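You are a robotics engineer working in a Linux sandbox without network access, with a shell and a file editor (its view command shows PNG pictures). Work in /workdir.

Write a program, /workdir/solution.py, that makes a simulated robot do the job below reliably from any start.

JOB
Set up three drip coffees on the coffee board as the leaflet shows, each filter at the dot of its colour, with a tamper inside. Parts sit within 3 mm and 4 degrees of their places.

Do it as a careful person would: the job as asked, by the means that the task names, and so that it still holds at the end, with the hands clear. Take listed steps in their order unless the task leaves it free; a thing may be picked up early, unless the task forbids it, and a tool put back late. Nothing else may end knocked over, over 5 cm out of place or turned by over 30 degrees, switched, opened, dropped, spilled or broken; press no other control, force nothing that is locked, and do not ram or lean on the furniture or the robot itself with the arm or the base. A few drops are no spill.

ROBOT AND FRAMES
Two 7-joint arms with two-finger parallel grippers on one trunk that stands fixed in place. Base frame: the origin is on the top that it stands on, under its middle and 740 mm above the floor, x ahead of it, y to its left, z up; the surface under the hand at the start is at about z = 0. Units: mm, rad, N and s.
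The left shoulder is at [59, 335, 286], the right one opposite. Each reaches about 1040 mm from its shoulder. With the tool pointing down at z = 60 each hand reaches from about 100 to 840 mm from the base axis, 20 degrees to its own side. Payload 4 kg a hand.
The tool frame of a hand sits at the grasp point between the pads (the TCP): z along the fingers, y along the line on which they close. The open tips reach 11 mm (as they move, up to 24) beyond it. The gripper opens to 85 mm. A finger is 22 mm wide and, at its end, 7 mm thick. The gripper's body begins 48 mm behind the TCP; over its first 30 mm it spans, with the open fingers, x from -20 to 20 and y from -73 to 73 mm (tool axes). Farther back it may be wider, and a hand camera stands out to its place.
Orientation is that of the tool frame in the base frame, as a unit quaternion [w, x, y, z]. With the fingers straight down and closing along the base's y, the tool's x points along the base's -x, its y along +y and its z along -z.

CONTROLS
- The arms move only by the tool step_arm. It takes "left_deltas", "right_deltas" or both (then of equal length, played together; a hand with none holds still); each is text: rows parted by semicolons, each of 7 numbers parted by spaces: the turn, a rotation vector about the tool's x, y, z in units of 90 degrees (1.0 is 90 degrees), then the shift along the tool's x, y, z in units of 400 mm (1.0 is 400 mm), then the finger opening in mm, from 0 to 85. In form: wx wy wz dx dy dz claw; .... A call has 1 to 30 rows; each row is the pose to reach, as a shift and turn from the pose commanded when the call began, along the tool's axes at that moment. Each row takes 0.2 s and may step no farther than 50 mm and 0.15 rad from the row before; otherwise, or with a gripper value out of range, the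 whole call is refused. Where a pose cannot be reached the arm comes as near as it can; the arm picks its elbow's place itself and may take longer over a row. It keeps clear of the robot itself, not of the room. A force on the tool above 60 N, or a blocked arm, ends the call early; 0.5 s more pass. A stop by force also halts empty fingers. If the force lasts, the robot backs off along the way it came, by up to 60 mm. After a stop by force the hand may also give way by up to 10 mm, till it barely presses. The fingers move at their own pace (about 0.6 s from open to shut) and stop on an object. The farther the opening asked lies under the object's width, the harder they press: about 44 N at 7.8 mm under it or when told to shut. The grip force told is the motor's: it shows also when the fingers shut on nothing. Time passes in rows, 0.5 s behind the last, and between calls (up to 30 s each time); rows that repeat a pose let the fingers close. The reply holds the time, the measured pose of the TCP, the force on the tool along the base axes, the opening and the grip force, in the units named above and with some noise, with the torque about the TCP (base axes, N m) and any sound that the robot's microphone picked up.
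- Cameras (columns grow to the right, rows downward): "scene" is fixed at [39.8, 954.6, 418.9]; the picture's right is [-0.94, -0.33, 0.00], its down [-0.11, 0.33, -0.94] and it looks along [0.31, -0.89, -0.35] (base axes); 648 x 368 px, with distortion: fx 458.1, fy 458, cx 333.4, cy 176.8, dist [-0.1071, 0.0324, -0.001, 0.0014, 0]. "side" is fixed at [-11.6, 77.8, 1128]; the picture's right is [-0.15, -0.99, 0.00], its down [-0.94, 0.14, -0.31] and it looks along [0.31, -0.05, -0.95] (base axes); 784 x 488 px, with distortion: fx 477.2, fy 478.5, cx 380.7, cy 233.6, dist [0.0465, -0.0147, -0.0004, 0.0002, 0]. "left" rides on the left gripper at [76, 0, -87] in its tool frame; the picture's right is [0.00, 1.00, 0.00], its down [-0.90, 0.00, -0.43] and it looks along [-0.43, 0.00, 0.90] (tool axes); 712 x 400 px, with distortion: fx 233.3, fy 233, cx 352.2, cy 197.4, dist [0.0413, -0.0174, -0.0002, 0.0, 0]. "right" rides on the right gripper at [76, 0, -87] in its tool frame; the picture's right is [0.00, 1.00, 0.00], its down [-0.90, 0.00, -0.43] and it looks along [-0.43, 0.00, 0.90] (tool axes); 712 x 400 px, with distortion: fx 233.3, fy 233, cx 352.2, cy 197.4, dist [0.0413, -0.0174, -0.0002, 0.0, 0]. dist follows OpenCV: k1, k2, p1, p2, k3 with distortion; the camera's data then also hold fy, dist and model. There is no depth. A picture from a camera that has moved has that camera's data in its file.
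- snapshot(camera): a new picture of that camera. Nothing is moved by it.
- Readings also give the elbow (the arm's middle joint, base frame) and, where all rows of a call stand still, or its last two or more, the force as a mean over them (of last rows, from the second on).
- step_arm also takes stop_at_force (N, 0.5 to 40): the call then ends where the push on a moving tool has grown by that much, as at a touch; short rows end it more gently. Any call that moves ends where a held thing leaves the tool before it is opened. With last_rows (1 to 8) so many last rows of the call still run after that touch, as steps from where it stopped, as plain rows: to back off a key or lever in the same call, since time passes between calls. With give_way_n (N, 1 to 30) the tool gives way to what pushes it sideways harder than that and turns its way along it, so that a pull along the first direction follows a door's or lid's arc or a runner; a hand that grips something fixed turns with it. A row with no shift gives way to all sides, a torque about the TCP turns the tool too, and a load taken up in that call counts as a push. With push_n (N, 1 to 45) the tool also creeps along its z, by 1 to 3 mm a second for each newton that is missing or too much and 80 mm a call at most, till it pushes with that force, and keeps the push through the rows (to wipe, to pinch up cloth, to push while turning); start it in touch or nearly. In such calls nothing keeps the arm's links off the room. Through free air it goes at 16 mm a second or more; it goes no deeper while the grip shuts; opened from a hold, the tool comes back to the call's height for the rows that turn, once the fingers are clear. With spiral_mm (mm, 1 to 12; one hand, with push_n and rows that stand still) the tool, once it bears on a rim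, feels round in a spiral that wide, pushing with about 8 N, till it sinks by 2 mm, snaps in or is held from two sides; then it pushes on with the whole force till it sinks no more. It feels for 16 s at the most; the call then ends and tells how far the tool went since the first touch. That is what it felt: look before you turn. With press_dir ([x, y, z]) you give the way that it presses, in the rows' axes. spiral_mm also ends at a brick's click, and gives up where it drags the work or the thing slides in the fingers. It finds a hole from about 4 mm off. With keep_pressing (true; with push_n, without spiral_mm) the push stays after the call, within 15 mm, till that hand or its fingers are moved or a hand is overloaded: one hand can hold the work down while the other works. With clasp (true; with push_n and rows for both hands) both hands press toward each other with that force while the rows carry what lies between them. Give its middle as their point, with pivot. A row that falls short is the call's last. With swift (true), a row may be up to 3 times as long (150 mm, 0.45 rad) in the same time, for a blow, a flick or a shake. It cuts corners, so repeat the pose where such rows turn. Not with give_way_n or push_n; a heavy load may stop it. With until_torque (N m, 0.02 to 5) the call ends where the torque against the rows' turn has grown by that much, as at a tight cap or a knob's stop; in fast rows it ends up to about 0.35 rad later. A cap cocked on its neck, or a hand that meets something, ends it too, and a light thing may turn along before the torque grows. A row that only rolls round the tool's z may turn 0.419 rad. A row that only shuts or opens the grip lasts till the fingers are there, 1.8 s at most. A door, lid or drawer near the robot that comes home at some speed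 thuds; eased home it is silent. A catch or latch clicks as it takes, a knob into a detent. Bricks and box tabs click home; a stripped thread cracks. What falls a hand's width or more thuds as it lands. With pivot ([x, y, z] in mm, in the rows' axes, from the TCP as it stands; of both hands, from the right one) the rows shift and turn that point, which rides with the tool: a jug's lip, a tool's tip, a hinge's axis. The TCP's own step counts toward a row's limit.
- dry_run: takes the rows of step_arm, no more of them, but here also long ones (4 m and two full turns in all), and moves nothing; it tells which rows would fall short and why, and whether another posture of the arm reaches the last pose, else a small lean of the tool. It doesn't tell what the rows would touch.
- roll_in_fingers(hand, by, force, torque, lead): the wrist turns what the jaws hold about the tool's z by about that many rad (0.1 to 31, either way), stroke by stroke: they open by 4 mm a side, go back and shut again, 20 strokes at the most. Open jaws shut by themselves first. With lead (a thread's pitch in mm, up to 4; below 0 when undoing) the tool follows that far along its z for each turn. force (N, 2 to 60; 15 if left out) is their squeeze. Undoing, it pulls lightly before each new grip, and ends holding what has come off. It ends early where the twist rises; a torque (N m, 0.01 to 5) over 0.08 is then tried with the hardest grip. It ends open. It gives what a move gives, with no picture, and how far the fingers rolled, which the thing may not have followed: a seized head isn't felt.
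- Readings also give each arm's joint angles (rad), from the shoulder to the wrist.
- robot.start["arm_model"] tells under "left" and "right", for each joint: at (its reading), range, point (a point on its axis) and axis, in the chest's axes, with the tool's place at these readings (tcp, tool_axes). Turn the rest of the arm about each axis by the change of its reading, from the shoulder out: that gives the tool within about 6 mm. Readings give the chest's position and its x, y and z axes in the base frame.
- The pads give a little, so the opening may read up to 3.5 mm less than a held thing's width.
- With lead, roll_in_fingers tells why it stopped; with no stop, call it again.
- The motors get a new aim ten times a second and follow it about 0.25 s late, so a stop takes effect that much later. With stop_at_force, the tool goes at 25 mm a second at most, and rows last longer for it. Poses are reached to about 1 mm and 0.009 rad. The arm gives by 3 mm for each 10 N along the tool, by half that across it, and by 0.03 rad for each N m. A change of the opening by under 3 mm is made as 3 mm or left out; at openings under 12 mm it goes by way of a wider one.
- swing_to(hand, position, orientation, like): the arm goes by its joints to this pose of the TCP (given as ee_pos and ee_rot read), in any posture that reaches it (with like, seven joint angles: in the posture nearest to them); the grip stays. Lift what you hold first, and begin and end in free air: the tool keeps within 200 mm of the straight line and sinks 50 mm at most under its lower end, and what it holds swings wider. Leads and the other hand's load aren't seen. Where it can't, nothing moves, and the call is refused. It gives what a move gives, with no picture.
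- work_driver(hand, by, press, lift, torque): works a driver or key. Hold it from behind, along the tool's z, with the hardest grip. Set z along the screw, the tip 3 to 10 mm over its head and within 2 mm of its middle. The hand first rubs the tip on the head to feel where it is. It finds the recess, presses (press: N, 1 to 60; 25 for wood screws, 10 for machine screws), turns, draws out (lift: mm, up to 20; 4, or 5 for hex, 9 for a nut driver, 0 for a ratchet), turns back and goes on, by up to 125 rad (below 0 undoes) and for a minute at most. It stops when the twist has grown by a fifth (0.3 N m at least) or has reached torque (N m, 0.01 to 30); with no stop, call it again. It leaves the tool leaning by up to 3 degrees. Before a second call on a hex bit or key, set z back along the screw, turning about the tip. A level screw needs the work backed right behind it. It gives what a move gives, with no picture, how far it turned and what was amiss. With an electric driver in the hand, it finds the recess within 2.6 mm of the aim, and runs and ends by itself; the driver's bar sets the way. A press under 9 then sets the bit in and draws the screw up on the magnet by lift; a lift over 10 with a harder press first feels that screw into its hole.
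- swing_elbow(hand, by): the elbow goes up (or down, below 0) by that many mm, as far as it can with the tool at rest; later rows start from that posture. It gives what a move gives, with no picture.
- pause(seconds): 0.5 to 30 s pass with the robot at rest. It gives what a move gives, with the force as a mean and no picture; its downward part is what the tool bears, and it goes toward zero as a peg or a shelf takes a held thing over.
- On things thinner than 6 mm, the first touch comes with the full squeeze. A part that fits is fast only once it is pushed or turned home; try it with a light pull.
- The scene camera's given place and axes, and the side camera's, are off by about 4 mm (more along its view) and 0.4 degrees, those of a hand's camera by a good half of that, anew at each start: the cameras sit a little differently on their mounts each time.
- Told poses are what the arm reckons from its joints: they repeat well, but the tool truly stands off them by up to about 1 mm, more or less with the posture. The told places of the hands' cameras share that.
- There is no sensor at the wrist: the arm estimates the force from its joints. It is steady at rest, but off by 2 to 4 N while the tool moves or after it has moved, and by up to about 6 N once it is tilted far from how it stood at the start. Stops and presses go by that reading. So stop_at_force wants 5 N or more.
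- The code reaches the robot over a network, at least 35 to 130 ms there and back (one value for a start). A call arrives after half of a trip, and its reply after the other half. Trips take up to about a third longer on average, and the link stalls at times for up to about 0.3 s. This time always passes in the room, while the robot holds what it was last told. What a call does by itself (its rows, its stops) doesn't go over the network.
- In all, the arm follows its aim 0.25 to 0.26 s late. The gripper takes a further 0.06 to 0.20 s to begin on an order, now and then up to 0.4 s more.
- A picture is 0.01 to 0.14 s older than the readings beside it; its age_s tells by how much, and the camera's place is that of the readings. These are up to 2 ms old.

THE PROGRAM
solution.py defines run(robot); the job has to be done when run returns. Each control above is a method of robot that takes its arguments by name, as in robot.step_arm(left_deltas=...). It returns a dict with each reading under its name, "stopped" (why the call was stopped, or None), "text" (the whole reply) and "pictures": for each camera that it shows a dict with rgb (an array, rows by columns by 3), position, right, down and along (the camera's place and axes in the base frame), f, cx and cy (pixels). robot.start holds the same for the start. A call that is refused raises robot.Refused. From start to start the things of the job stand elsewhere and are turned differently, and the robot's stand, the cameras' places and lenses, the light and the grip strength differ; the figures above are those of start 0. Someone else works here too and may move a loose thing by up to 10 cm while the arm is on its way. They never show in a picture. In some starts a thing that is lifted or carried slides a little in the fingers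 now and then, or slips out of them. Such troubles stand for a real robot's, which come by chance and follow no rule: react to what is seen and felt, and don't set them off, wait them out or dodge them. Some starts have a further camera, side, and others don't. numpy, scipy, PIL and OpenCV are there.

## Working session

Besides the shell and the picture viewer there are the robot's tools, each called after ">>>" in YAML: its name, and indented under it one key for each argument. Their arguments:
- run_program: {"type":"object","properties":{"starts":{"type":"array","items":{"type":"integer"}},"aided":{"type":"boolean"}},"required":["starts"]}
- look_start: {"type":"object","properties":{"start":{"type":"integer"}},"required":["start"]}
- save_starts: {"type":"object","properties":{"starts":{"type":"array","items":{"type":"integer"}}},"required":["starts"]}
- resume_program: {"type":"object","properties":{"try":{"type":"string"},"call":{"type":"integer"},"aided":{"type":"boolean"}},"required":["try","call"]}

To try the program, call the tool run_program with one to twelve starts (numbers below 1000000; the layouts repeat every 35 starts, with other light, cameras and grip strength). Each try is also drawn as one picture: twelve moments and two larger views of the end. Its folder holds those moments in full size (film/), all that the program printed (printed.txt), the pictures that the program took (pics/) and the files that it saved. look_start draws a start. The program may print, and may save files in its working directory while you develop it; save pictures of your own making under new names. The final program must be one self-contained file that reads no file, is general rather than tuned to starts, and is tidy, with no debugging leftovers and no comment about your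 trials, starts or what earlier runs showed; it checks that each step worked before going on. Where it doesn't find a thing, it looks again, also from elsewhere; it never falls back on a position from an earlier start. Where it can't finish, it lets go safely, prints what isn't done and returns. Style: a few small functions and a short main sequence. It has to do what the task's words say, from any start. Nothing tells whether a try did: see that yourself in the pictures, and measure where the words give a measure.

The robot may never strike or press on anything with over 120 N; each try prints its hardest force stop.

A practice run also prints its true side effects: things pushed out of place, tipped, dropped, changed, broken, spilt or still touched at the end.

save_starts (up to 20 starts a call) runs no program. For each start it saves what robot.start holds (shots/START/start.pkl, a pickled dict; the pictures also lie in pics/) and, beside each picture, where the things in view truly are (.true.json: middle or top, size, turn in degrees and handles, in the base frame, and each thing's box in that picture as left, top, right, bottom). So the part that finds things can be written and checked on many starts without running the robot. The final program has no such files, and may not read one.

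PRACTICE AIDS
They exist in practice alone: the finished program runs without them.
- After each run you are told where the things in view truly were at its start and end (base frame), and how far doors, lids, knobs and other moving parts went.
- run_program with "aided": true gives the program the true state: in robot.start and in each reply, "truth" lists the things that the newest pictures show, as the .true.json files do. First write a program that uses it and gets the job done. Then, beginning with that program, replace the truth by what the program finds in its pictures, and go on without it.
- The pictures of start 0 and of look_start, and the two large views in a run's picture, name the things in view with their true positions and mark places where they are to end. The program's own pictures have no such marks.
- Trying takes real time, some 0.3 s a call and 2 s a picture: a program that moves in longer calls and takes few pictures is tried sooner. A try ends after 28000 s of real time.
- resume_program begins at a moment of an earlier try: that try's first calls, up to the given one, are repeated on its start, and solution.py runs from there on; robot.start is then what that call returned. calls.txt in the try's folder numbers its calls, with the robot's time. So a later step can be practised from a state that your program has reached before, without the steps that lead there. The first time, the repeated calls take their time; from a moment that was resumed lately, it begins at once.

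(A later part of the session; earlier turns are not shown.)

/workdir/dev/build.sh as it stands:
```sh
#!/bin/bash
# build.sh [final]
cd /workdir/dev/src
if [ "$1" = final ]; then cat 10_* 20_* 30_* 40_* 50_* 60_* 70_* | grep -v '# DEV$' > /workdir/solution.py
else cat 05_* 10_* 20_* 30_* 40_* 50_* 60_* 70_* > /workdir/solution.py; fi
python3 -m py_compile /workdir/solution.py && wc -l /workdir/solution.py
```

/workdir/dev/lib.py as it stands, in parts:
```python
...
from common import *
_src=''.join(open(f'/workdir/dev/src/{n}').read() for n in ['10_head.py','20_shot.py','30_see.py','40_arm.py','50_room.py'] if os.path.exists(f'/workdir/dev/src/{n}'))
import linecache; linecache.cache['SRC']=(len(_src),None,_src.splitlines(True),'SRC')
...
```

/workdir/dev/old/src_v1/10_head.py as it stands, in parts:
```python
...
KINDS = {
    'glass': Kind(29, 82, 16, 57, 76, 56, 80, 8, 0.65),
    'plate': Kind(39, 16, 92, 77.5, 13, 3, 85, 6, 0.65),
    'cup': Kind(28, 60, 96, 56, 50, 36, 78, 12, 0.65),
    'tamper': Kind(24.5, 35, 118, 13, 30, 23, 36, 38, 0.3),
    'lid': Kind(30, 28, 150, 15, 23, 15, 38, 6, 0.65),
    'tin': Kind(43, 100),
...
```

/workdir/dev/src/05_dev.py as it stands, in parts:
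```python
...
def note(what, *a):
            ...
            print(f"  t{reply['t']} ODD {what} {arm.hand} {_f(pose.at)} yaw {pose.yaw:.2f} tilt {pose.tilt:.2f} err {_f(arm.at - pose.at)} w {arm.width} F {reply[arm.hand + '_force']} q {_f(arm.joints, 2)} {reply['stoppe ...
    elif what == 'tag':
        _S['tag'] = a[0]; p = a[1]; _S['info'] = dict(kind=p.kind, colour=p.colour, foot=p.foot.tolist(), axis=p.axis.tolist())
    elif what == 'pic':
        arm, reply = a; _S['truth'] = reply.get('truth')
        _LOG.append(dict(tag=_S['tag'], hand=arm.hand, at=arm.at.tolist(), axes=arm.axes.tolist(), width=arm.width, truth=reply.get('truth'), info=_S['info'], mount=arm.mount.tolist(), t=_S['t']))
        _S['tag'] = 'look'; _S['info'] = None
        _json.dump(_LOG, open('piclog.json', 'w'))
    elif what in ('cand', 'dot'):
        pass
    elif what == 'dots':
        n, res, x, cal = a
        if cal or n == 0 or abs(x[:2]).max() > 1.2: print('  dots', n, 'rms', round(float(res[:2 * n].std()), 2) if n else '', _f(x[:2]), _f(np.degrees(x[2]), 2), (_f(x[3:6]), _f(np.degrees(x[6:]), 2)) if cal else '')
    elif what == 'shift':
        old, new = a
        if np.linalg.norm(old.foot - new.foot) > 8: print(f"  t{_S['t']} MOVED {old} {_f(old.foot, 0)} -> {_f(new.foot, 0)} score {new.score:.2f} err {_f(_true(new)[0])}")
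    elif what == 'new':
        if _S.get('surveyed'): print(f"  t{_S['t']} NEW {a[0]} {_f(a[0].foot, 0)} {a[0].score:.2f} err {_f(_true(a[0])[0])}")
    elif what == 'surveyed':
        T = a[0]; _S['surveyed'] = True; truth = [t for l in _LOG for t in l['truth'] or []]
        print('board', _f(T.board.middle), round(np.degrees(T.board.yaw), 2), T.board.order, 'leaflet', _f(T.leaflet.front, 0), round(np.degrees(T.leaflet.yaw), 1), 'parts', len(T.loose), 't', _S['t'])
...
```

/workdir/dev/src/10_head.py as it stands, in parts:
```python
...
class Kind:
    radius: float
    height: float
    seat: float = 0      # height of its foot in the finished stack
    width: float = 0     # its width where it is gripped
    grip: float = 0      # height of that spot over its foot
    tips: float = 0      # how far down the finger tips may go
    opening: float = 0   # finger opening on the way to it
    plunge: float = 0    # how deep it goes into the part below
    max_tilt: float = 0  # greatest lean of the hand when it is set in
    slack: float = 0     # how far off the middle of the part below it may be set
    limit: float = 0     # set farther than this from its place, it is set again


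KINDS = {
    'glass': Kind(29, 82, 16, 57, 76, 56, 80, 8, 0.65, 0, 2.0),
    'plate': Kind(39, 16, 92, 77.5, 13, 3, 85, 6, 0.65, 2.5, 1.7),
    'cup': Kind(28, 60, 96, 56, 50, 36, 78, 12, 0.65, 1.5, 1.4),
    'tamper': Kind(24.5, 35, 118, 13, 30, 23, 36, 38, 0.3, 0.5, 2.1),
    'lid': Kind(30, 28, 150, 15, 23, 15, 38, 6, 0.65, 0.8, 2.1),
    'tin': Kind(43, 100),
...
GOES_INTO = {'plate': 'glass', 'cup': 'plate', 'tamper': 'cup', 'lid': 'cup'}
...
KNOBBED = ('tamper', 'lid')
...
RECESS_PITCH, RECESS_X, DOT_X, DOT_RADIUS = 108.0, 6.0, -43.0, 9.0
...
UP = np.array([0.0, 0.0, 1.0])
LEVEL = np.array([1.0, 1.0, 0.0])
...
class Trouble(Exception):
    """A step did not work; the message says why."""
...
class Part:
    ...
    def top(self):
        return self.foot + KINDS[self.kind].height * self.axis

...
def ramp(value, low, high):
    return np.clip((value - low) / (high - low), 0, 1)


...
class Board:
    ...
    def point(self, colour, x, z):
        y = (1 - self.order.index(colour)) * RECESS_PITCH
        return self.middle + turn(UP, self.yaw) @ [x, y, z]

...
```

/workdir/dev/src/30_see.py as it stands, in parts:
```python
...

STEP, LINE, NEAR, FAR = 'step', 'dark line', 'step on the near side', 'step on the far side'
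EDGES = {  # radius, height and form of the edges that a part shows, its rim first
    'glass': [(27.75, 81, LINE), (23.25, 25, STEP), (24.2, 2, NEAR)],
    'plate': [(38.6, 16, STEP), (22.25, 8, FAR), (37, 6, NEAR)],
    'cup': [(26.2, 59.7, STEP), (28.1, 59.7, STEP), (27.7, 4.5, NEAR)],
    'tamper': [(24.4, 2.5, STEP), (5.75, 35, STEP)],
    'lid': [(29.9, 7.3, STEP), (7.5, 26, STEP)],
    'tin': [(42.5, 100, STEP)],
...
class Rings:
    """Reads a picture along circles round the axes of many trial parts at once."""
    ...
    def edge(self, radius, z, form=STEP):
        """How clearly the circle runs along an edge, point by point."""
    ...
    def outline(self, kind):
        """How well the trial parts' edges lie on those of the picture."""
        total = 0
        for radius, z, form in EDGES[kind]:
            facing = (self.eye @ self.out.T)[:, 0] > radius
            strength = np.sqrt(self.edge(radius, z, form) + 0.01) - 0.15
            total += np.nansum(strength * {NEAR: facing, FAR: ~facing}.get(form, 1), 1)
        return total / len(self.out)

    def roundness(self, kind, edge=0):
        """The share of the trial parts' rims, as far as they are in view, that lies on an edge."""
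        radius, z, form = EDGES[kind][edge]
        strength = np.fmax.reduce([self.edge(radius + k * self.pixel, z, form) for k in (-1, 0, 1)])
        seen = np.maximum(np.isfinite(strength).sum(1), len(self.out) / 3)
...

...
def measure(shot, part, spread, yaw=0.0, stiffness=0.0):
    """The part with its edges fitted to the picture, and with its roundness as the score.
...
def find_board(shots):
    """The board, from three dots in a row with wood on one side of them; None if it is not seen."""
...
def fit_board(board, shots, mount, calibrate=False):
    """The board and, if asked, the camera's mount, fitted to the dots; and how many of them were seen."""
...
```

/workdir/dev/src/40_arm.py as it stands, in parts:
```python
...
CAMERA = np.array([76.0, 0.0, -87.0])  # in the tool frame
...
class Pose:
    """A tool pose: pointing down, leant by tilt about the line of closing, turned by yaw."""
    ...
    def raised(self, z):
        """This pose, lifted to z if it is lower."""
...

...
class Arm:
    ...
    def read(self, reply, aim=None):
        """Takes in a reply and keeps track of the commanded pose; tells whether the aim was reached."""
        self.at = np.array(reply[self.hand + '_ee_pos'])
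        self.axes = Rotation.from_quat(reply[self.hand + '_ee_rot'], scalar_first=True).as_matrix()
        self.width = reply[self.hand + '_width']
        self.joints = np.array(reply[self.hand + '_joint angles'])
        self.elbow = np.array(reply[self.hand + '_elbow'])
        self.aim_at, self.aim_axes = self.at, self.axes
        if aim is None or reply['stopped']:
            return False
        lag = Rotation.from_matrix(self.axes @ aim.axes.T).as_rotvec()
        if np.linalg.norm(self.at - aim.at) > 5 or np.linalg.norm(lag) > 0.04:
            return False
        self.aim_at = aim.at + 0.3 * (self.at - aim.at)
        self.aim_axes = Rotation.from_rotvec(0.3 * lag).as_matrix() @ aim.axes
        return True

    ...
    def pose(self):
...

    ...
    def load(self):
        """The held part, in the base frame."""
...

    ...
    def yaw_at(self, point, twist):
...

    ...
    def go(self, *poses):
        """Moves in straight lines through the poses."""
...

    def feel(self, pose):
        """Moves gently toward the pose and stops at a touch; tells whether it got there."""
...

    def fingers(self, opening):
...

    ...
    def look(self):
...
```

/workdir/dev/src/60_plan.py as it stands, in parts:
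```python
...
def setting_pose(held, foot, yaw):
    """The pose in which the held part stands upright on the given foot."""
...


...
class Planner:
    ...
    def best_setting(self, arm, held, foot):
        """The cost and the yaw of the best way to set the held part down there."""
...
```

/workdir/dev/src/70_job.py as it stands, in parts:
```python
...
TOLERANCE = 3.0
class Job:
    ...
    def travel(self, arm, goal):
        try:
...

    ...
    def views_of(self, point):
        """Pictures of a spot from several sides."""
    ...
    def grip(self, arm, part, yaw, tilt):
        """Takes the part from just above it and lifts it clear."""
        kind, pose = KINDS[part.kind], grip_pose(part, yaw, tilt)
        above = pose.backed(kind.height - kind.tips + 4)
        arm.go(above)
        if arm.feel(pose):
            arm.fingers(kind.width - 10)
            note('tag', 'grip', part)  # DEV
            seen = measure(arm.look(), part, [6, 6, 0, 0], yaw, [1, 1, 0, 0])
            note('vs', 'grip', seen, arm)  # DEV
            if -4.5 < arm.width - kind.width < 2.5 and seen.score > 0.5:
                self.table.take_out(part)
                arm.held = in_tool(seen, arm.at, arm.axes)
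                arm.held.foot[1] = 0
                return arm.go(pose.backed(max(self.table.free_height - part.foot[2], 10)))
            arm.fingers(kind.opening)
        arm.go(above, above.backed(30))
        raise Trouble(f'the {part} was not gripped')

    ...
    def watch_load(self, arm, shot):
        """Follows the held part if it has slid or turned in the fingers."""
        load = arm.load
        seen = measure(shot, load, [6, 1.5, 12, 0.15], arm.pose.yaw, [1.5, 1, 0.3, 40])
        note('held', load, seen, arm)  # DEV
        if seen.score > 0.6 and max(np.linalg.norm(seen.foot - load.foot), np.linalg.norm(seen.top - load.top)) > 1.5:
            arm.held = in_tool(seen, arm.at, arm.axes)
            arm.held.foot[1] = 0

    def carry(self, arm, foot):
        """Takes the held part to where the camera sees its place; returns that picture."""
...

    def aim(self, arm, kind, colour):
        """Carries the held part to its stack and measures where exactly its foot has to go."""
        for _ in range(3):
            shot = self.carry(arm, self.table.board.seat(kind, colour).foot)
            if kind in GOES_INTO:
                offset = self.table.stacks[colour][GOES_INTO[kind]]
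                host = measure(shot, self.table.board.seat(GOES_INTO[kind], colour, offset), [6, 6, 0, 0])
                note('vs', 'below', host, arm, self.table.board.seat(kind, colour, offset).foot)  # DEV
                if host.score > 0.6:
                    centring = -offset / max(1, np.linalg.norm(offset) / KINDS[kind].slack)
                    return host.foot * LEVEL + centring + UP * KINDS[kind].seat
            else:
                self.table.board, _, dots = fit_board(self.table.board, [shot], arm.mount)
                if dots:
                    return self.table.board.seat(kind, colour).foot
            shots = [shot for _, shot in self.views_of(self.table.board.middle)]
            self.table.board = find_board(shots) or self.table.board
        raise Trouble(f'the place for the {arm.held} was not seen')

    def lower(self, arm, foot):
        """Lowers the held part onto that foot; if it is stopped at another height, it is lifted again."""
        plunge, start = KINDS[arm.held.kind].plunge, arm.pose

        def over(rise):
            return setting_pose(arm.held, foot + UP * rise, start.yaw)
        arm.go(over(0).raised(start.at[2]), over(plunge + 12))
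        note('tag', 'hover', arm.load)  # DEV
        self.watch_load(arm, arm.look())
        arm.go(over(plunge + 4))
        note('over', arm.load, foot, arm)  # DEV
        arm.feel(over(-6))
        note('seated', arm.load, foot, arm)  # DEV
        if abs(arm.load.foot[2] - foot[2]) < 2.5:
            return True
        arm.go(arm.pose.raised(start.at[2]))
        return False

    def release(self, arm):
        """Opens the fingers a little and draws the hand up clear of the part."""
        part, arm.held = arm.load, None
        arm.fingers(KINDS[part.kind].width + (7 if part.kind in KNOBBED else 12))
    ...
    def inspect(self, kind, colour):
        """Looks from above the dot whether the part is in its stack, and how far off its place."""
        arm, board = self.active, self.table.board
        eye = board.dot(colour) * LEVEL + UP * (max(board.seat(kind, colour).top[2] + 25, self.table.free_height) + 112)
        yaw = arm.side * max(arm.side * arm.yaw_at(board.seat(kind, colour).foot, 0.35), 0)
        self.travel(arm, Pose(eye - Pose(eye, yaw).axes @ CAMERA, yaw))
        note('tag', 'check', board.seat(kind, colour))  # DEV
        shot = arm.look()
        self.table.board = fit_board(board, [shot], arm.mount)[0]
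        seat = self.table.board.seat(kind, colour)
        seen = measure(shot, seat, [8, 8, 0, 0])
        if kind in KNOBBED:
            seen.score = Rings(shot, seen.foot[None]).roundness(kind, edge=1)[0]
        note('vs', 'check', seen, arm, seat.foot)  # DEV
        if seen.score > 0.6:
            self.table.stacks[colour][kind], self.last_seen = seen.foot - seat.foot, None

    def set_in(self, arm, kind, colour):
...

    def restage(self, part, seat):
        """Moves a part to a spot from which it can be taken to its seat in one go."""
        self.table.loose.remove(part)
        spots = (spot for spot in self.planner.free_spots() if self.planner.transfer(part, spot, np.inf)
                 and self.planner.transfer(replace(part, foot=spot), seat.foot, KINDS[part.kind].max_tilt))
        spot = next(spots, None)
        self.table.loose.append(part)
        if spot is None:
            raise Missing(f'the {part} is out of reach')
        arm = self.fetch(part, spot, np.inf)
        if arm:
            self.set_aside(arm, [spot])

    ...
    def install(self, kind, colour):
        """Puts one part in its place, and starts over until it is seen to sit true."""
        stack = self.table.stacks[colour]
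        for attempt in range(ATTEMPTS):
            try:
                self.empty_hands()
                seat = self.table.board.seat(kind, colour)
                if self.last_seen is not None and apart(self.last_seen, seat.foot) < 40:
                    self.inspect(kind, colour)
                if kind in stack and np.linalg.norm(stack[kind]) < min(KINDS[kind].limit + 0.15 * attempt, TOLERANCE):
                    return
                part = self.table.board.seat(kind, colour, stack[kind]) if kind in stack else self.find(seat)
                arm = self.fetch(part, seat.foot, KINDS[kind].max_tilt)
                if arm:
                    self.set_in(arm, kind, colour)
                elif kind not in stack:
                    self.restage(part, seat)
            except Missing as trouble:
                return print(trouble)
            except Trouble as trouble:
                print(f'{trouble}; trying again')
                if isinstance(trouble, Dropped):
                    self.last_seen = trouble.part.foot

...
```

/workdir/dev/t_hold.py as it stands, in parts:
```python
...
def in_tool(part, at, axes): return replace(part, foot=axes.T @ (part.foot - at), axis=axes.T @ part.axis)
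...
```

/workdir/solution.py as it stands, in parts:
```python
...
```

```bash
cd /workdir/dev; cp -r src old/src_011; python3 - <<'E'
import re
def sub(f,a,b):
    p=f'/workdir/dev/src/{f}'; s=open(p).read(); assert s.count(a)==1,(f,a,s.count(a)); open(p,'w').write(s.replace(a,b))
sub('10_head.py','''    slack: float = 0     # how far off the middle of the part below it may be set
    limit: float = 0     # set farther than this from its place, it is set again
''','')
sub('10_head.py','80, 8, 0.65, 0, 2.0)','80, 8, 0.65)')
sub('10_head.py','85, 6, 0.65, 2.5, 1.7)','85, 6, 0.65)')
sub('10_head.py','78, 12, 0.65, 1.5, 1.4)','78, 4, 0.65)')
sub('10_head.py','23, 36, 38, 0.3, 0.5, 2.1)','23, 26, 38, 0.3)')
sub('10_head.py','38, 6, 0.65, 0.8, 2.1)','38, 6, 0.65)')
sub('30_see.py','''STEP, LINE, NEAR, FAR = 'step', 'dark line', 'step on the near side', 'step on the far side'
''','''STEP, LINE, INNER = 'step', 'dark line', 'step from dull to vivid'
NEAR, FAR = 'step on the near side', 'step on the far side'
''')
sub('30_see.py',"[(26.2, 59.7, STEP), (28.1, 59.7, STEP), (27.7, 4.5, NEAR)]","[(26.1, 59.5, INNER), (28.1, 59.5, STEP), (27.7, 4.5, NEAR)]")
sub('30_see.py',"[(24.4, 2.5, STEP), (5.75, 35, STEP)]","[(24.4, 2.5, FAR), (5.75, 35, STEP), (24.5, 0, NEAR)]")
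sub('30_see.py',"[(29.9, 7.3, STEP), (7.5, 26, STEP)]","[(29.9, 7.3, FAR), (7.5, 26, STEP), (29.9, 6, NEAR)]")
sub('30_see.py','''            facing = (self.eye @ self.out.T)[:, 0] > radius
            strength = np.sqrt(self.edge(radius, z, form) + 0.01) - 0.15
            total += np.nansum(strength * {NEAR: facing, FAR: ~facing}.get(form, 1), 1)
''','''            strength, facing = self.edge(radius, z, form), (self.eye @ self.out.T)[:, 0] > radius
            if form == INNER:
                inner, outer = (np.ptp(self.read(self.shot.rgb, radius + k * self.pixel, z), 2) for k in (-1, 1))
                strength *= ramp(outer - inner, -0.03, 0.03)
            total += np.nansum((np.sqrt(strength + 0.01) - 0.15) * {NEAR: facing, FAR: ~facing}.get(form, 1), 1)
''')
sub('40_arm.py','aim.at + 0.3 * (self.at','aim.at + 0.5 * (self.at')
sub('40_arm.py','from_rotvec(0.3 * lag)','from_rotvec(0.5 * lag)')
sub('70_job.py','''                arm.held = in_tool(seen, arm.at, arm.axes)
                arm.held.foot[1] = 0
''','''                arm.held = in_tool(seen, arm.at, arm.axes)
''')
sub('70_job.py','''        if seen.score > 0.6 and max(np.linalg.norm(seen.foot - load.foot), np.linalg.norm(seen.top - load.top)) > 1.5:
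            arm.held = in_tool(seen, arm.at, arm.axes)
            arm.held.foot[1] = 0
''','''        if seen.score > 0.6:
            arm.held = in_tool(seen, arm.at, arm.axes)
''')
sub('70_job.py','''"""Follows the held part if it has slid or turned in the fingers."""''','''"""Measures anew how the held part sits, as it may have slid or turned in the fingers."""''')
s=open('src/70_job.py').read()
a=s.index('    def aim(self'); b=s.index('    def restage(')
s=s[:a]+'''    def aim(self, arm, kind, colour):
        """Carries the held part to its stack; returns its place and how far the part below is off that."""
        stack, below = self.table.stacks[colour], GOES_INTO.get(kind)
        for _ in range(3):
            shot = self.carry(arm, self.table.board.seat(kind, colour).foot)
            self.table.board, _, dots = fit_board(self.table.board, [shot], arm.mount)
            foot = self.table.board.seat(kind, colour).foot
            if below:
                host = measure(shot, self.table.board.seat(below, colour, stack[below]), [6, 6, 0, 0])
                note('vs', 'below', host, arm, foot)  # DEV
                note('dots seen', dots)  # DEV
                if host.score > 0.6:
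                    if dots:
                        stack[below] = (host.foot - foot) * LEVEL
                    return host.foot * LEVEL - stack[below] + UP * foot[2], stack[below]
            elif dots:
                return foot, np.zeros(3)
            shots = [shot for _, shot in self.views_of(self.table.board.middle)]
            self.table.board = find_board(shots) or self.table.board
        raise Trouble(f'the place for the {arm.held} was not seen')

    def lower(self, arm, foot):
        """Lowers the held part gently to just over that foot; returns the height at which it stopped."""
        plunge, start = KINDS[arm.held.kind].plunge, arm.pose

        def over(rise):
            return setting_pose(arm.held, foot + UP * rise, start.yaw)
        arm.go(over(0).raised(start.at[2]), over(plunge + 14))
        note('tag', 'hover', arm.load)  # DEV
        self.watch_load(arm, arm.look())
        arm.go(over(plunge + 5))
        note('over', arm.load, foot, arm)  # DEV
        arm.feel(over(1.5))
        return arm.load.foot[2] - foot[2]

    def release(self, arm, foot):
        """Eases the held part onto that foot, opens the fingers a little and draws the hand up."""
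        arm.feel(setting_pose(arm.held, foot - UP * 0.3, arm.pose.yaw))
        note('seated', arm.load, foot, arm)  # DEV
        part, arm.held = arm.load, None
        arm.fingers(KINDS[part.kind].width + (7 if part.kind in KNOBBED else 12))
        arm.go(arm.pose.raised(max(part.top[2] + 50, self.table.free_height + 25)))

    def inspect(self, kind, colour):
        """Looks from above whether the part is in its stack, and how far off its place."""
        arm, board = self.active, self.table.board
        height = max(board.seat(kind, colour).top[2] + 25, self.table.free_height) + 112
        eye = board.point(colour, -8 if kind == 'tamper' else DOT_X, height)
        yaw = arm.side * max(arm.side * arm.yaw_at(board.seat(kind, colour).foot, 0.35), 0)
        self.travel(arm, Pose(eye - Pose(eye, yaw).axes @ CAMERA, yaw))
        note('tag', 'check', board.seat(kind, colour))  # DEV
        shot = arm.look()
        self.table.board = fit_board(board, [shot], arm.mount)[0]
        seat = self.table.board.seat(kind, colour)
        seen = measure(shot, seat, [8, 8, 0, 0])
        if kind in KNOBBED:
            seen.score = Rings(shot, seen.foot[None]).roundness(kind, edge=1)[0]
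        note('vs', 'check', seen, arm, seat.foot)  # DEV
        if seen.score > 0.6:
            self.table.stacks[colour][kind], self.last_seen = seen.foot - seat.foot, None

    def set_in(self, arm, kind, colour):
        """Enters the part below at its middle and then centres both; takes aim anew if it catches."""
        for depth in (0.6, 0.6, 1.4):
            foot, offset = self.aim(arm, kind, colour)
            height = arm.at[2]
            if self.lower(arm, foot + offset) < depth * KINDS[kind].plunge:
                self.last_seen = foot
                return self.release(arm, foot)
            arm.go(arm.pose.raised(height))
        raise Trouble(f'the {arm.held} does not go into its place')

    def set_aside(self, arm, spots):
        """Stands the held part on the first of the spots that it can be brought to."""
        for spot in spots:
            if self.planner.best_setting(arm, arm.held, spot)[0] < 5:
                self.carry(arm, spot)
                self.lower(arm, spot)
                part = replace(arm.load, foot=spot, axis=UP, score=0)
                self.release(arm, spot)
                return self.table.loose.append(part)
        raise Trouble(f'no spot was found to set the {arm.held} down')

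'''+s[b:]
s=s.replace("min(KINDS[kind].limit + 0.15 * attempt, TOLERANCE)","min(1.5 + 0.35 * attempt, TOLERANCE - 0.3)")
open('src/70_job.py','w').write(s)
sub('05_dev.py',"""    elif what in ('cand', 'dot'):
        pass
""","""    elif what in ('cand', 'dot'):
        pass
    elif what == 'dots seen':
        if not a[0]: print('  NO DOTS')
""")
E
./build.sh
```

```text
1302 /workdir/solution.py
```

```bash
cd /workdir/dev; python3 - <<'E'
p='src/70_job.py'; s=open(p).read()
a="""                if kind in stack and np.linalg.norm(stack[kind]) < min(1.5 + 0.35 * attempt, TOLERANCE - 0.3):
"""
b="""                limit = np.inf if kind == 'tamper' else min(1.5 + 0.35 * attempt, TOLERANCE - 0.3)  # the cup centres it
                if kind in stack and np.linalg.norm(stack[kind]) < limit:
"""
assert a in s; open(p,'w').write(s.replace(a,b))
E
./build.sh
```

```text
1303 /workdir/solution.py
```

>>> run_program:
  starts: [11,12,16,7,18,19,20,21,22,23]
  aided: true

```text
start 11: the program ran to its end; ended at 675 s after 416 calls; force stops 0; side effects: none; picture: runs/018_start11/film.png
truly, at the start (base frame, mm): small coffee glass middle [449.0, 425.0, 41.0], turned -79.0 degrees; red drip plate middle [462.0, 233.0, 8.0], turned -16.0 degrees; red filter cup middle [301.0, -178.0, 30.0], turned 146.0 degrees; coffee tamper middle [241.0, -332.0, 18.0], turned -44.0 degrees; red filter lid middle [483.0, 121.0, 14.0], turned -123.0 degrees; small coffee glass middle [133.0, 212.0, 41.0], turned -91.0 degrees; blue drip plate middle [421.0, 530.0, 8.0], turned -82.0 degrees; blue filter cup middle [180.0, -146.0, 30.0], turned -178.0 degrees; coffee tamper middle [494.0, -297.0, 18.0], turned 54.0 degrees; blue filter lid middle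 [395.0, -296.0, 14.0], turned -66.0 degrees; small coffee glass middle [550.0, 413.0, 41.0], turned -35.0 degrees; gold drip plate middle [185.0, 365.0, 8.0], turned 26.0 degrees; gold filter cup middle [569.0, -140.0, 30.0], turned -40.0 degrees; coffee tamper middle [544.0, -407.0, 18.0], turned 153.0 degrees; gold filter lid middle [146.0, 14.0, 14.0], turned 23.0 degrees; leaflet middle [659.0, 131.0, 133.0], turned -89.0 degrees
truly, at the end (base frame, mm): small coffee glass middle [345.0, 100.0, 57.0], turned -72.0 degrees; red drip plate middle [344.0, 207.0, 100.0], turned -129.0 degrees; red filter cup middle [344.0, 208.0, 126.0], turned -173.0 degrees; coffee tamper middle [346.0, 98.0, 136.0], turned -17.0 degrees; red filter lid middle [344.0, 208.0, 164.0], turned -33.0 degrees; small coffee glass middle [344.0, 208.0, 57.0], turned -46.0 degrees; blue drip plate middle [344.0, 100.0, 100.0], turned -104.0 degrees; blue filter cup middle [345.0, 99.0, 126.0], turned -96.0 degrees; coffee tamper middle [345.0, 208.0, 136.0], turned 111.0 degrees; blue filter lid middle [345.0, 100.0, 164.0], turned -15.0 degrees; small coffee glass middle [345.0, -8.0, 57.0], turned -139.0 degrees; gold drip plate middle [344.0, -8.0, 100.0], turned -98.0 degrees; gold filter cup middle [528.0, -80.0, 29.0], turned 36.0 degrees; coffee tamper middle [544.0, -407.0, 18.0], turned 153.0 degrees; gold filter lid middle [146.0, 14.0, 14.0], turned 23.0 degrees
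5 0.4 39.6]
  held  [0.4 -0.1 0.6] lean -0.1 score 1.00 err [0.1 0.2 0.8] tilt 0 tool tilt -0.01
  below blue cup score 1.00 err [-0.1 -0.2 0.0] tilt 0 off [1.3 -0.9]
  held  [-0.1 -0.0 -0.1] lean -0.1 score 1.00 err [-0.0 -0.2 0.4] tilt 1 tool tilt -0.00
  over blue lid [-0.2 -0.2 10.7]
  seated blue lid [0.3 0.1 0.0]
  check blue lid score 0.81 err [0.2 0.0 0.0] tilt 0 off [0.6 0.0]
Not done: cup at the gold dot, tamper at the gold dot, lid at the gold dot
robot time 674.6 wall 1043 cpu 100
                                                                                                                                                                                                                                                                                                                                                                                                                                                                                                                                                                                                                                                                                                                                                                                                                                                                                                                                                                                                                                                                                                                                                                                                                                                                                                                                                                                                                                                                                                                                                                                                                                                                                                                                                                                                                                                                                                                                                                              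                                                                                                  .

start 12: the program ran to its end; ended at 845 s after 565 calls; force stops 0; side effects: none; picture: runs/018_start12/film.png
truly, at the start (base frame, mm): small coffee glass middle [214.0, -160.0, 41.0], turned -5.0 degrees; red drip plate middle [312.0, 192.0, 8.0], turned -102.0 degrees; red filter cup middle [483.0, -202.0, 30.0], turned 80.0 degrees; coffee tamper middle [200.0, -379.0, 18.0], turned 116.0 degrees; red filter lid middle [236.0, -597.0, 14.0], turned -15.0 degrees; small coffee glass middle [105.0, 104.0, 41.0], turned -82.0 degrees; blue drip plate middle [441.0, 234.0, 8.0], turned -84.0 degrees; blue filter cup middle [471.0, -358.0, 30.0], turned 29.0 degrees; coffee tamper middle [256.0, -508.0, 18.0], turned -84.0 degrees; blue filter lid middle [349.0, -351.0, 14.0], turned 163.0 degrees; small coffee glass middle [453.0, 43.0, 41.0], turned -13.0 degrees; gold drip plate middle [154.0, 196.0, 8.0], turned -176.0 degrees; gold filter cup middle [589.0, -394.0, 30.0], turned 118.0 degrees; coffee tamper middle [404.0, -592.0, 18.0], turned -38.0 degrees; gold filter lid middle [113.0, -207.0, 14.0], turned -169.0 degrees; leaflet middle [631.0, -27.0, 133.0], turned -89.0 degrees
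truly, at the end (base frame, mm): small coffee glass middle [344.0, 9.0, 57.0], turned -3.0 degrees; red drip plate middle [344.0, 10.0, 100.0], turned -124.0 degrees; red filter cup middle [343.0, 13.0, 126.0], turned 82.0 degrees; coffee tamper middle [343.0, 14.0, 136.0], turned 55.0 degrees; red filter lid middle [343.0, 14.0, 164.0], turned 99.0 degrees; small coffee glass middle [345.0, -100.0, 57.0], turned 162.0 degrees; blue drip plate middle [345.0, -99.0, 100.0], turned -142.0 degrees; blue filter cup middle [344.0, -99.0, 126.0], turned 92.0 degrees; coffee tamper middle [344.0, -99.0, 136.0], turned -2.0 degrees; blue filter lid middle [344.0, -98.0, 164.0], turned 173.0 degrees; small coffee glass middle [412.0, 122.0, 26.0], turned 22.0 degrees; gold drip plate middle [154.0, 196.0, 8.0], turned -176.0 degrees; gold filter cup middle [589.0, -394.0, 30.0], turned 118.0 degrees; coffee tamper middle [404.0, -592.0, 18.0], turned -38.0 degrees; gold filter lid middle [113.0, -207.0, 14.0], turned -169.0 degrees
 rms 0.0 [-1.6 -1.3] [-0.03] 
  below blue cup score 1.00 err [0.1 -1.0 0.0] tilt 0 off [0.7 -0.2]
  held  [-0.0 -0.4 0.1] lean -0.2 score 0.93 err [-0.1 -1.3 -0.6] tilt 1 tool tilt -0.20
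  over blue lid [0.4 0.3 10.9]
  seated blue lid [0.3 0.2 0.1]
  check blue lid score 0.90 err [-1.0 -0.9 -0.0] tilt 0 off [-0.2 1.5]
Not done: glass at the gold dot, plate at the gold dot, cup at the gold dot, tamper at the gold dot, lid at the red dot, lid at the gold dot
robot time 844.8 wall 1212 cpu 115
                                                                                                                                                                                                                                                                                                                                                                                                                                                                                                                                                                                                                                                                                                                                                                                                                                                                                                                                                                                                                                                                                                                                                                                                                                                                                                                                                                                                                                                                                                                                                                                                                                                                                                                                                                                                                                                                                                                                                                                                                                                                                .

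start 16: the program ran to its end; ended at 645 s after 394 calls; force stops 0; side effects: none; picture: runs/018_start16/film.png
truly, at the start (base frame, mm): small coffee glass middle [497.0, 165.0, 41.0], turned 96.0 degrees; red drip plate middle [351.0, 583.0, 8.0], turned -131.0 degrees; red filter cup middle [122.0, -104.0, 30.0], turned -144.0 degrees; coffee tamper middle [210.0, -381.0, 18.0], turned -141.0 degrees; red filter lid middle [249.0, -200.0, 14.0], turned 2.0 degrees; small coffee glass middle [484.0, 61.0, 41.0], turned 2.0 degrees; blue drip plate middle [644.0, 363.0, 8.0], turned -160.0 degrees; blue filter cup middle [456.0, -80.0, 30.0], turned 48.0 degrees; coffee tamper middle [445.0, -206.0, 18.0], turned -112.0 degrees; blue filter lid middle [544.0, -213.0, 14.0], turned -134.0 degrees; small coffee glass middle [386.0, 318.0, 41.0], turned 8.0 degrees; gold drip plate middle [179.0, 351.0, 8.0], turned 24.0 degrees; gold filter cup middle [139.0, 45.0, 30.0], turned 27.0 degrees; coffee tamper middle [471.0, -365.0, 18.0], turned 109.0 degrees; gold filter lid middle [362.0, -308.0, 14.0], turned -159.0 degrees; leaflet middle [658.0, 60.0, 133.0], turned -90.0 degrees
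truly, at the end (base frame, mm): small coffee glass middle [344.0, -8.0, 57.0], turned 52.0 degrees; red drip plate middle [344.0, 209.0, 100.0], turned -165.0 degrees; red filter cup middle [345.0, 209.0, 126.0], turned -116.0 degrees; coffee tamper middle [210.0, -381.0, 18.0], turned -141.0 degrees; red filter lid middle [345.0, 208.0, 164.0], turned -15.0 degrees; small coffee glass middle [345.0, 101.0, 57.0], turned -4.0 degrees; blue drip plate middle [344.0, 101.0, 100.0], turned -158.0 degrees; blue filter cup middle [344.0, 100.0, 126.0], turned 40.0 degrees; coffee tamper middle [345.0, 209.0, 136.0], turned -80.0 degrees; blue filter lid middle [344.0, 100.0, 164.0], turned -106.0 degrees; small coffee glass middle [345.0, 209.0, 57.0], turned -14.0 degrees; gold drip plate middle [179.0, 351.0, 8.0], turned 24.0 degrees; gold filter cup middle [139.0, 45.0, 30.0], turned 27.0 degrees; coffee tamper middle [344.0, 100.0, 136.0], turned 171.0 degrees; gold filter lid middle [362.0, -308.0, 14.0], turned -159.0 degrees
.6 0.0 -0.2] lean -0.4 score 0.97 err [-0.4 0.8 0.3] tilt 0 tool tilt -0.00
  below blue cup score 1.00 err [0.4 0.5 0.0] tilt 0 off [0.1 -0.0]
  held  [0.3 -0.1 -0.3] lean -0.2 score 0.98 err [-0.1 0.7 -0.4] tilt 0 tool tilt 0.01
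  over blue lid [1.0 0.6 10.8]
  seated blue lid [-0.0 0.6 -0.3]
  check blue lid score 0.87 err [-0.4 1.1 0.0] tilt 0 off [-0.2 0.3]
Not done: plate at the gold dot, cup at the gold dot, tamper at the gold dot, lid at the gold dot
robot time 645.3 wall 1009 cpu 102
                                                                                                                                                                                                                                                                                                                                                                                                                                                                                                                                                                                                                                                                                                                                                                                                                                                                                                                                                                                                                                                                                                                                                                                                                                                                                                                                                                                                                                                                                                                                                                                                                                                                                                                                                                                                                                                                                                                                                                                                                                                                                .

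start 7: the program ran to its end; ended at 536 s after 375 calls; force stops 0; side effects: none; picture: runs/018_start7/film.png
truly, at the start (base frame, mm): small coffee glass middle [198.0, 83.0, 41.0], turned 102.0 degrees; red drip plate middle [497.0, 235.0, 8.0], turned 176.0 degrees; red filter cup middle [462.0, -204.0, 30.0], turned -122.0 degrees; coffee tamper middle [252.0, -520.0, 18.0], turned 68.0 degrees; red filter lid middle [284.0, -334.0, 14.0], turned -11.0 degrees; small coffee glass middle [272.0, 269.0, 41.0], turned 166.0 degrees; blue drip plate middle [428.0, 422.0, 8.0], turned 159.0 degrees; blue filter cup middle [111.0, -113.0, 30.0], turned 46.0 degrees; coffee tamper middle [344.0, -532.0, 18.0], turned 141.0 degrees; blue filter lid middle [500.0, -537.0, 14.0], turned -130.0 degrees; small coffee glass middle [458.0, 120.0, 41.0], turned -17.0 degrees; gold drip plate middle [289.0, 416.0, 8.0], turned 43.0 degrees; gold filter cup middle [333.0, -234.0, 30.0], turned -109.0 degrees; coffee tamper middle [628.0, -334.0, 18.0], turned -155.0 degrees; gold filter lid middle [407.0, -334.0, 14.0], turned 133.0 degrees; leaflet middle [632.0, -50.0, 133.0], turned -89.0 degrees
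truly, at the end (base frame, mm): small coffee glass middle [344.0, 0.0, 57.0], turned 99.0 degrees; red drip plate middle [344.0, 108.0, 100.0], turned 136.0 degrees; red filter cup middle [344.0, 109.0, 126.0], turned -107.0 degrees; coffee tamper middle [344.0, 0.0, 136.0], turned 163.0 degrees; red filter lid middle [345.0, 108.0, 164.0], turned 47.0 degrees; small coffee glass middle [344.0, -108.0, 57.0], turned 110.0 degrees; blue drip plate middle [345.0, 0.0, 100.0], turned 80.0 degrees; blue filter cup middle [344.0, -1.0, 126.0], turned 35.0 degrees; coffee tamper middle [344.0, -109.0, 136.0], turned -145.0 degrees; blue filter lid middle [344.0, -1.0, 164.0], turned -56.0 degrees; small coffee glass middle [344.0, 107.0, 57.0], turned -27.0 degrees; gold drip plate middle [344.0, -107.0, 100.0], turned -49.0 degrees; gold filter cup middle [344.0, -108.0, 126.0], turned -102.0 degrees; coffee tamper middle [344.0, 109.0, 136.0], turned 22.0 degrees; gold filter lid middle [344.0, -108.0, 164.0], turned 172.0 degrees
 err [-0.3 -0.4 0.0] tilt 0 w 14.8 in tool [0.3 -0.0 39.8]
  held  [0.4 0.4 -0.1] lean -0.3 score 0.90 err [-0.5 0.0 0.5] tilt 0 tool tilt 0.00
  below gold cup score 1.00 err [-0.0 -0.1 0.0] tilt 0 off [0.6 0.4]
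  held  [0.1 0.0 -0.2] lean -0.2 score 0.96 err [-0.7 0.5 -0.6] tilt 0 tool tilt 0.00
  over gold lid [-0.1 0.2 11.2]
  seated gold lid [-0.3 0.8 -0.3]
  check gold lid score 0.91 err [-0.7 -0.0 0.0] tilt 0 off [-0.2 0.2]
All three coffees are set up.
robot time 536.0 wall 889 cpu 65
                                                                                                                                                                                                                                                                                                                                                                                                                                                                                                                                                                                                                                                                                                                                                                                                                                                                                                                                                                                                                                                                                                                                                                                                                                                                                                                                                                                                                                                                                                                                                                                                                                                                                                                                                                                                                                                                                                                                                                                                                                                                                .

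start 18: the program ran to its end; ended at 785 s after 380 calls; force stops 0; side effects: none; picture: runs/018_start18/film.png
truly, at the start (base frame, mm): small coffee glass middle [535.0, 374.0, 41.0], turned 6.0 degrees; red drip plate middle [469.0, 274.0, 8.0], turned 116.0 degrees; red filter cup middle [370.0, -182.0, 30.0], turned -114.0 degrees; coffee tamper middle [259.0, -350.0, 18.0], turned -43.0 degrees; red filter lid middle [202.0, -122.0, 14.0], turned 80.0 degrees; small coffee glass middle [289.0, 370.0, 41.0], turned 52.0 degrees; blue drip plate middle [418.0, 474.0, 8.0], turned -9.0 degrees; blue filter cup middle [443.0, 72.0, 30.0], turned 1.0 degrees; coffee tamper middle [447.0, -396.0, 18.0], turned 86.0 degrees; blue filter lid middle [592.0, -166.0, 14.0], turned 30.0 degrees; small coffee glass middle [167.0, 274.0, 41.0], turned -8.0 degrees; gold drip plate middle [182.0, 466.0, 8.0], turned -90.0 degrees; gold filter cup middle [117.0, -190.0, 30.0], turned -17.0 degrees; coffee tamper middle [506.0, -318.0, 18.0], turned 10.0 degrees; gold filter lid middle [214.0, 129.0, 14.0], turned -110.0 degrees; leaflet middle [657.0, 110.0, 133.0], turned -93.0 degrees
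truly, at the end (base frame, mm): small coffee glass middle [345.0, 100.0, 57.0], turned 22.0 degrees; red drip plate middle [345.0, 209.0, 100.0], turned 70.0 degrees; red filter cup middle [345.0, 208.0, 126.0], turned -78.0 degrees; coffee tamper middle [259.0, -350.0, 18.0], turned -43.0 degrees; red filter lid middle [345.0, 208.0, 164.0], turned 41.0 degrees; small coffee glass middle [344.0, 209.0, 57.0], turned 18.0 degrees; blue drip plate middle [418.0, 474.0, 8.0], turned -9.0 degrees; blue filter cup middle [443.0, 72.0, 30.0], turned 1.0 degrees; coffee tamper middle [447.0, -396.0, 18.0], turned 86.0 degrees; blue filter lid middle [592.0, -166.0, 14.0], turned 30.0 degrees; small coffee glass middle [167.0, 274.0, 41.0], turned -8.0 degrees; gold drip plate middle [182.0, 466.0, 8.0], turned -90.0 degrees; gold filter cup middle [117.0, -190.0, 30.0], turned -17.0 degrees; coffee tamper middle [345.0, 209.0, 136.0], turned 66.0 degrees; gold filter lid middle [214.0, 129.0, 14.0], turned -110.0 degrees
 [1.1 -1.2]
  held  [-0.1 0.1 -0.8] lean 0.1 score 1.00 err [-1.0 -0.2 -1.0] tilt 0 tool tilt 0.22
  over red lid [0.2 0.2 10.8]
  seated red lid [-0.2 -0.5 0.1]
  check red lid score 0.97 err [-0.9 0.3 0.0] tilt 0 off [0.2 -0.3]
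Not done: glass at the blue dot, glass at the gold dot, plate at the blue dot, plate at the gold dot, cup at the blue dot, cup at the gold dot, tamper at the blue dot, tamper at the gold dot, lid at the blue dot, lid at the gold dot
robot time 785.2 wall 1130 cpu 155
                                                                                                                                                                                                                                                                                                                                                                                                                                                                                                                                                                                                                                                                                                                                                                                                                                                                                                                                                                                                                                                                                                                                                                                                                                                                                                                                                                                                                                                                                                                                                                                                                                                                                                                                                                                                                                                                                                                                                                                                                                                                                .

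start 19: the program ran to its end; ended at 674 s after 391 calls; force stops 0; side effects: none; picture: runs/018_start19/film.png
truly, at the start (base frame, mm): small coffee glass middle [191.0, 357.0, 41.0], turned 30.0 degrees; red drip plate middle [331.0, 459.0, 8.0], turned -108.0 degrees; red filter cup middle [302.0, -382.0, 30.0], turned 91.0 degrees; coffee tamper middle [220.0, -281.0, 18.0], turned 69.0 degrees; red filter lid middle [411.0, -97.0, 14.0], turned 87.0 degrees; small coffee glass middle [183.0, 122.0, 41.0], turned 14.0 degrees; blue drip plate middle [421.0, 612.0, 8.0], turned -167.0 degrees; blue filter cup middle [263.0, -100.0, 30.0], turned -107.0 degrees; coffee tamper middle [342.0, -274.0, 18.0], turned -109.0 degrees; blue filter lid middle [549.0, -183.0, 14.0], turned -90.0 degrees; small coffee glass middle [500.0, 470.0, 41.0], turned 14.0 degrees; gold drip plate middle [476.0, 358.0, 8.0], turned 84.0 degrees; gold filter cup middle [480.0, 48.0, 30.0], turned -24.0 degrees; coffee tamper middle [433.0, -214.0, 18.0], turned -53.0 degrees; gold filter lid middle [220.0, 19.0, 14.0], turned -46.0 degrees; coffee tin lid middle [650.0, 550.0, 92.0], turned -90.0 degrees
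truly, at the end (base frame, mm): small coffee glass middle [344.0, 43.0, 57.0], turned -86.0 degrees; red drip plate middle [331.0, 459.0, 8.0], turned -108.0 degrees; red filter cup middle [302.0, -382.0, 30.0], turned 91.0 degrees; coffee tamper middle [220.0, -281.0, 18.0], turned 69.0 degrees; red filter lid middle [411.0, -97.0, 14.0], turned 87.0 degrees; small coffee glass middle [343.0, 150.0, 57.0], turned -2.0 degrees; blue drip plate middle [344.0, 150.0, 100.0], turned -58.0 degrees; blue filter cup middle [344.0, 150.0, 126.0], turned -75.0 degrees; coffee tamper middle [344.0, 42.0, 136.0], turned -90.0 degrees; blue filter lid middle [344.0, 151.0, 164.0], turned -76.0 degrees; small coffee glass middle [500.0, 470.0, 41.0], turned 14.0 degrees; gold drip plate middle [343.0, 42.0, 100.0], turned 20.0 degrees; gold filter cup middle [343.0, 43.0, 126.0], turned -37.0 degrees; coffee tamper middle [344.0, 150.0, 136.0], turned -31.0 degrees; gold filter lid middle [343.0, 42.0, 164.0], turned -29.0 degrees
2 score 1.00 err [-0.4 -0.8 -0.8] tilt 1 tool tilt 0.00
  below gold cup score 1.00 err [-0.5 -0.4 0.0] tilt 0 off [-0.7 0.5]
  held  [0.1 0.0 -0.2] lean -0.1 score 1.00 err [0.0 -0.2 -0.0] tilt 1 tool tilt 0.01
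  over gold lid [0.4 0.1 11.5]
  seated gold lid [-0.4 -0.4 -0.2]
  check gold lid score 0.98 err [-0.7 0.4 0.0] tilt 0 off [-0.8 0.1]
Not done: glass at the red dot, plate at the red dot, cup at the red dot, tamper at the red dot, lid at the red dot
robot time 674.3 wall 1007 cpu 110
                                                                                                                                                                                                                                                                                                                                                                                                                                                                                                                                                                                                                                                                                                                                                                                                                                                                                                                                                                                                                                                                                                                                                                                                                                                                                                                                                                                                                                                                                                                                                                                                                                                                                                                                                                                                                                                                                                                                                                                                                                                                                .

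start 20: the program ran to its end; ended at 663 s after 316 calls; force stops 0; side effects: none; picture: runs/018_start20/film.png
truly, at the start (base frame, mm): small coffee glass middle [206.0, 384.0, 41.0], turned -11.0 degrees; red drip plate middle [336.0, 449.0, 8.0], turned 172.0 degrees; red filter cup middle [488.0, 142.0, 30.0], turned 6.0 degrees; coffee tamper middle [238.0, -281.0, 18.0], turned -101.0 degrees; red filter lid middle [539.0, -176.0, 14.0], turned 11.0 degrees; small coffee glass middle [178.0, 290.0, 41.0], turned 136.0 degrees; blue drip plate middle [467.0, 418.0, 8.0], turned 147.0 degrees; blue filter cup middle [140.0, -72.0, 30.0], turned -108.0 degrees; coffee tamper middle [313.0, -447.0, 18.0], turned 116.0 degrees; blue filter lid middle [400.0, -130.0, 14.0], turned 158.0 degrees; small coffee glass middle [179.0, 193.0, 41.0], turned 139.0 degrees; gold drip plate middle [146.0, 508.0, 8.0], turned 46.0 degrees; gold filter cup middle [217.0, 100.0, 30.0], turned 79.0 degrees; coffee tamper middle [421.0, -284.0, 18.0], turned -52.0 degrees; gold filter lid middle [501.0, 47.0, 14.0], turned -93.0 degrees; coffee board middle [338.0, 100.0, 12.0], turned -90.0 degrees
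truly, at the end (base frame, mm): small coffee glass middle [206.0, 384.0, 41.0], turned -11.0 degrees; red drip plate middle [345.0, 208.0, 100.0], turned 125.0 degrees; red filter cup middle [345.0, 208.0, 126.0], turned -38.0 degrees; coffee tamper middle [238.0, -281.0, 18.0], turned -101.0 degrees; red filter lid middle [344.0, 207.0, 164.0], turned 39.0 degrees; small coffee glass middle [178.0, 290.0, 41.0], turned 136.0 degrees; blue drip plate middle [467.0, 418.0, 8.0], turned 147.0 degrees; blue filter cup middle [140.0, -72.0, 30.0], turned -108.0 degrees; coffee tamper middle [313.0, -447.0, 18.0], turned 116.0 degrees; blue filter lid middle [400.0, -130.0, 14.0], turned 158.0 degrees; small coffee glass middle [345.0, 208.0, 57.0], turned 15.0 degrees; gold drip plate middle [146.0, 508.0, 8.0], turned 46.0 degrees; gold filter cup middle [217.0, 100.0, 30.0], turned 79.0 degrees; coffee tamper middle [345.0, 207.0, 136.0], turned -15.0 degrees; gold filter lid middle [501.0, 47.0, 14.0], turned -93.0 degrees

  NO DOTS
  held  [-0.2 0.4 -0.6] lean -0.0 score 0.96 err [0.9 0.3 -0.1] tilt 0 tool tilt -0.21
  over red lid [-0.8 0.2 11.0]
  seated red lid [-0.2 0.5 -0.6]
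  check red lid score 0.97 err [1.0 -0.3 0.0] tilt 0 off [0.3 -1.1]
Not done: glass at the blue dot, glass at the gold dot, plate at the blue dot, plate at the gold dot, cup at the blue dot, cup at the gold dot, tamper at the blue dot, tamper at the gold dot, lid at the blue dot, lid at the gold dot
robot time 663.0 wall 1041 cpu 148
                                                                                                                                                                                                                                                                                                                                                                                                                                                                                                                                                                                                                                                                                                                                                                                                                                                                                                                                                                                                                                                                                                                                                                                                                                                                                                                                                                                                                                                                                                                                                                                                                                                                                                                                                                                                                                                                                                                                                                                                                                                                                .

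start 21: the program ran to its end; ended at 562 s after 388 calls; force stops 0; side effects: none; picture: runs/018_start21/film.png
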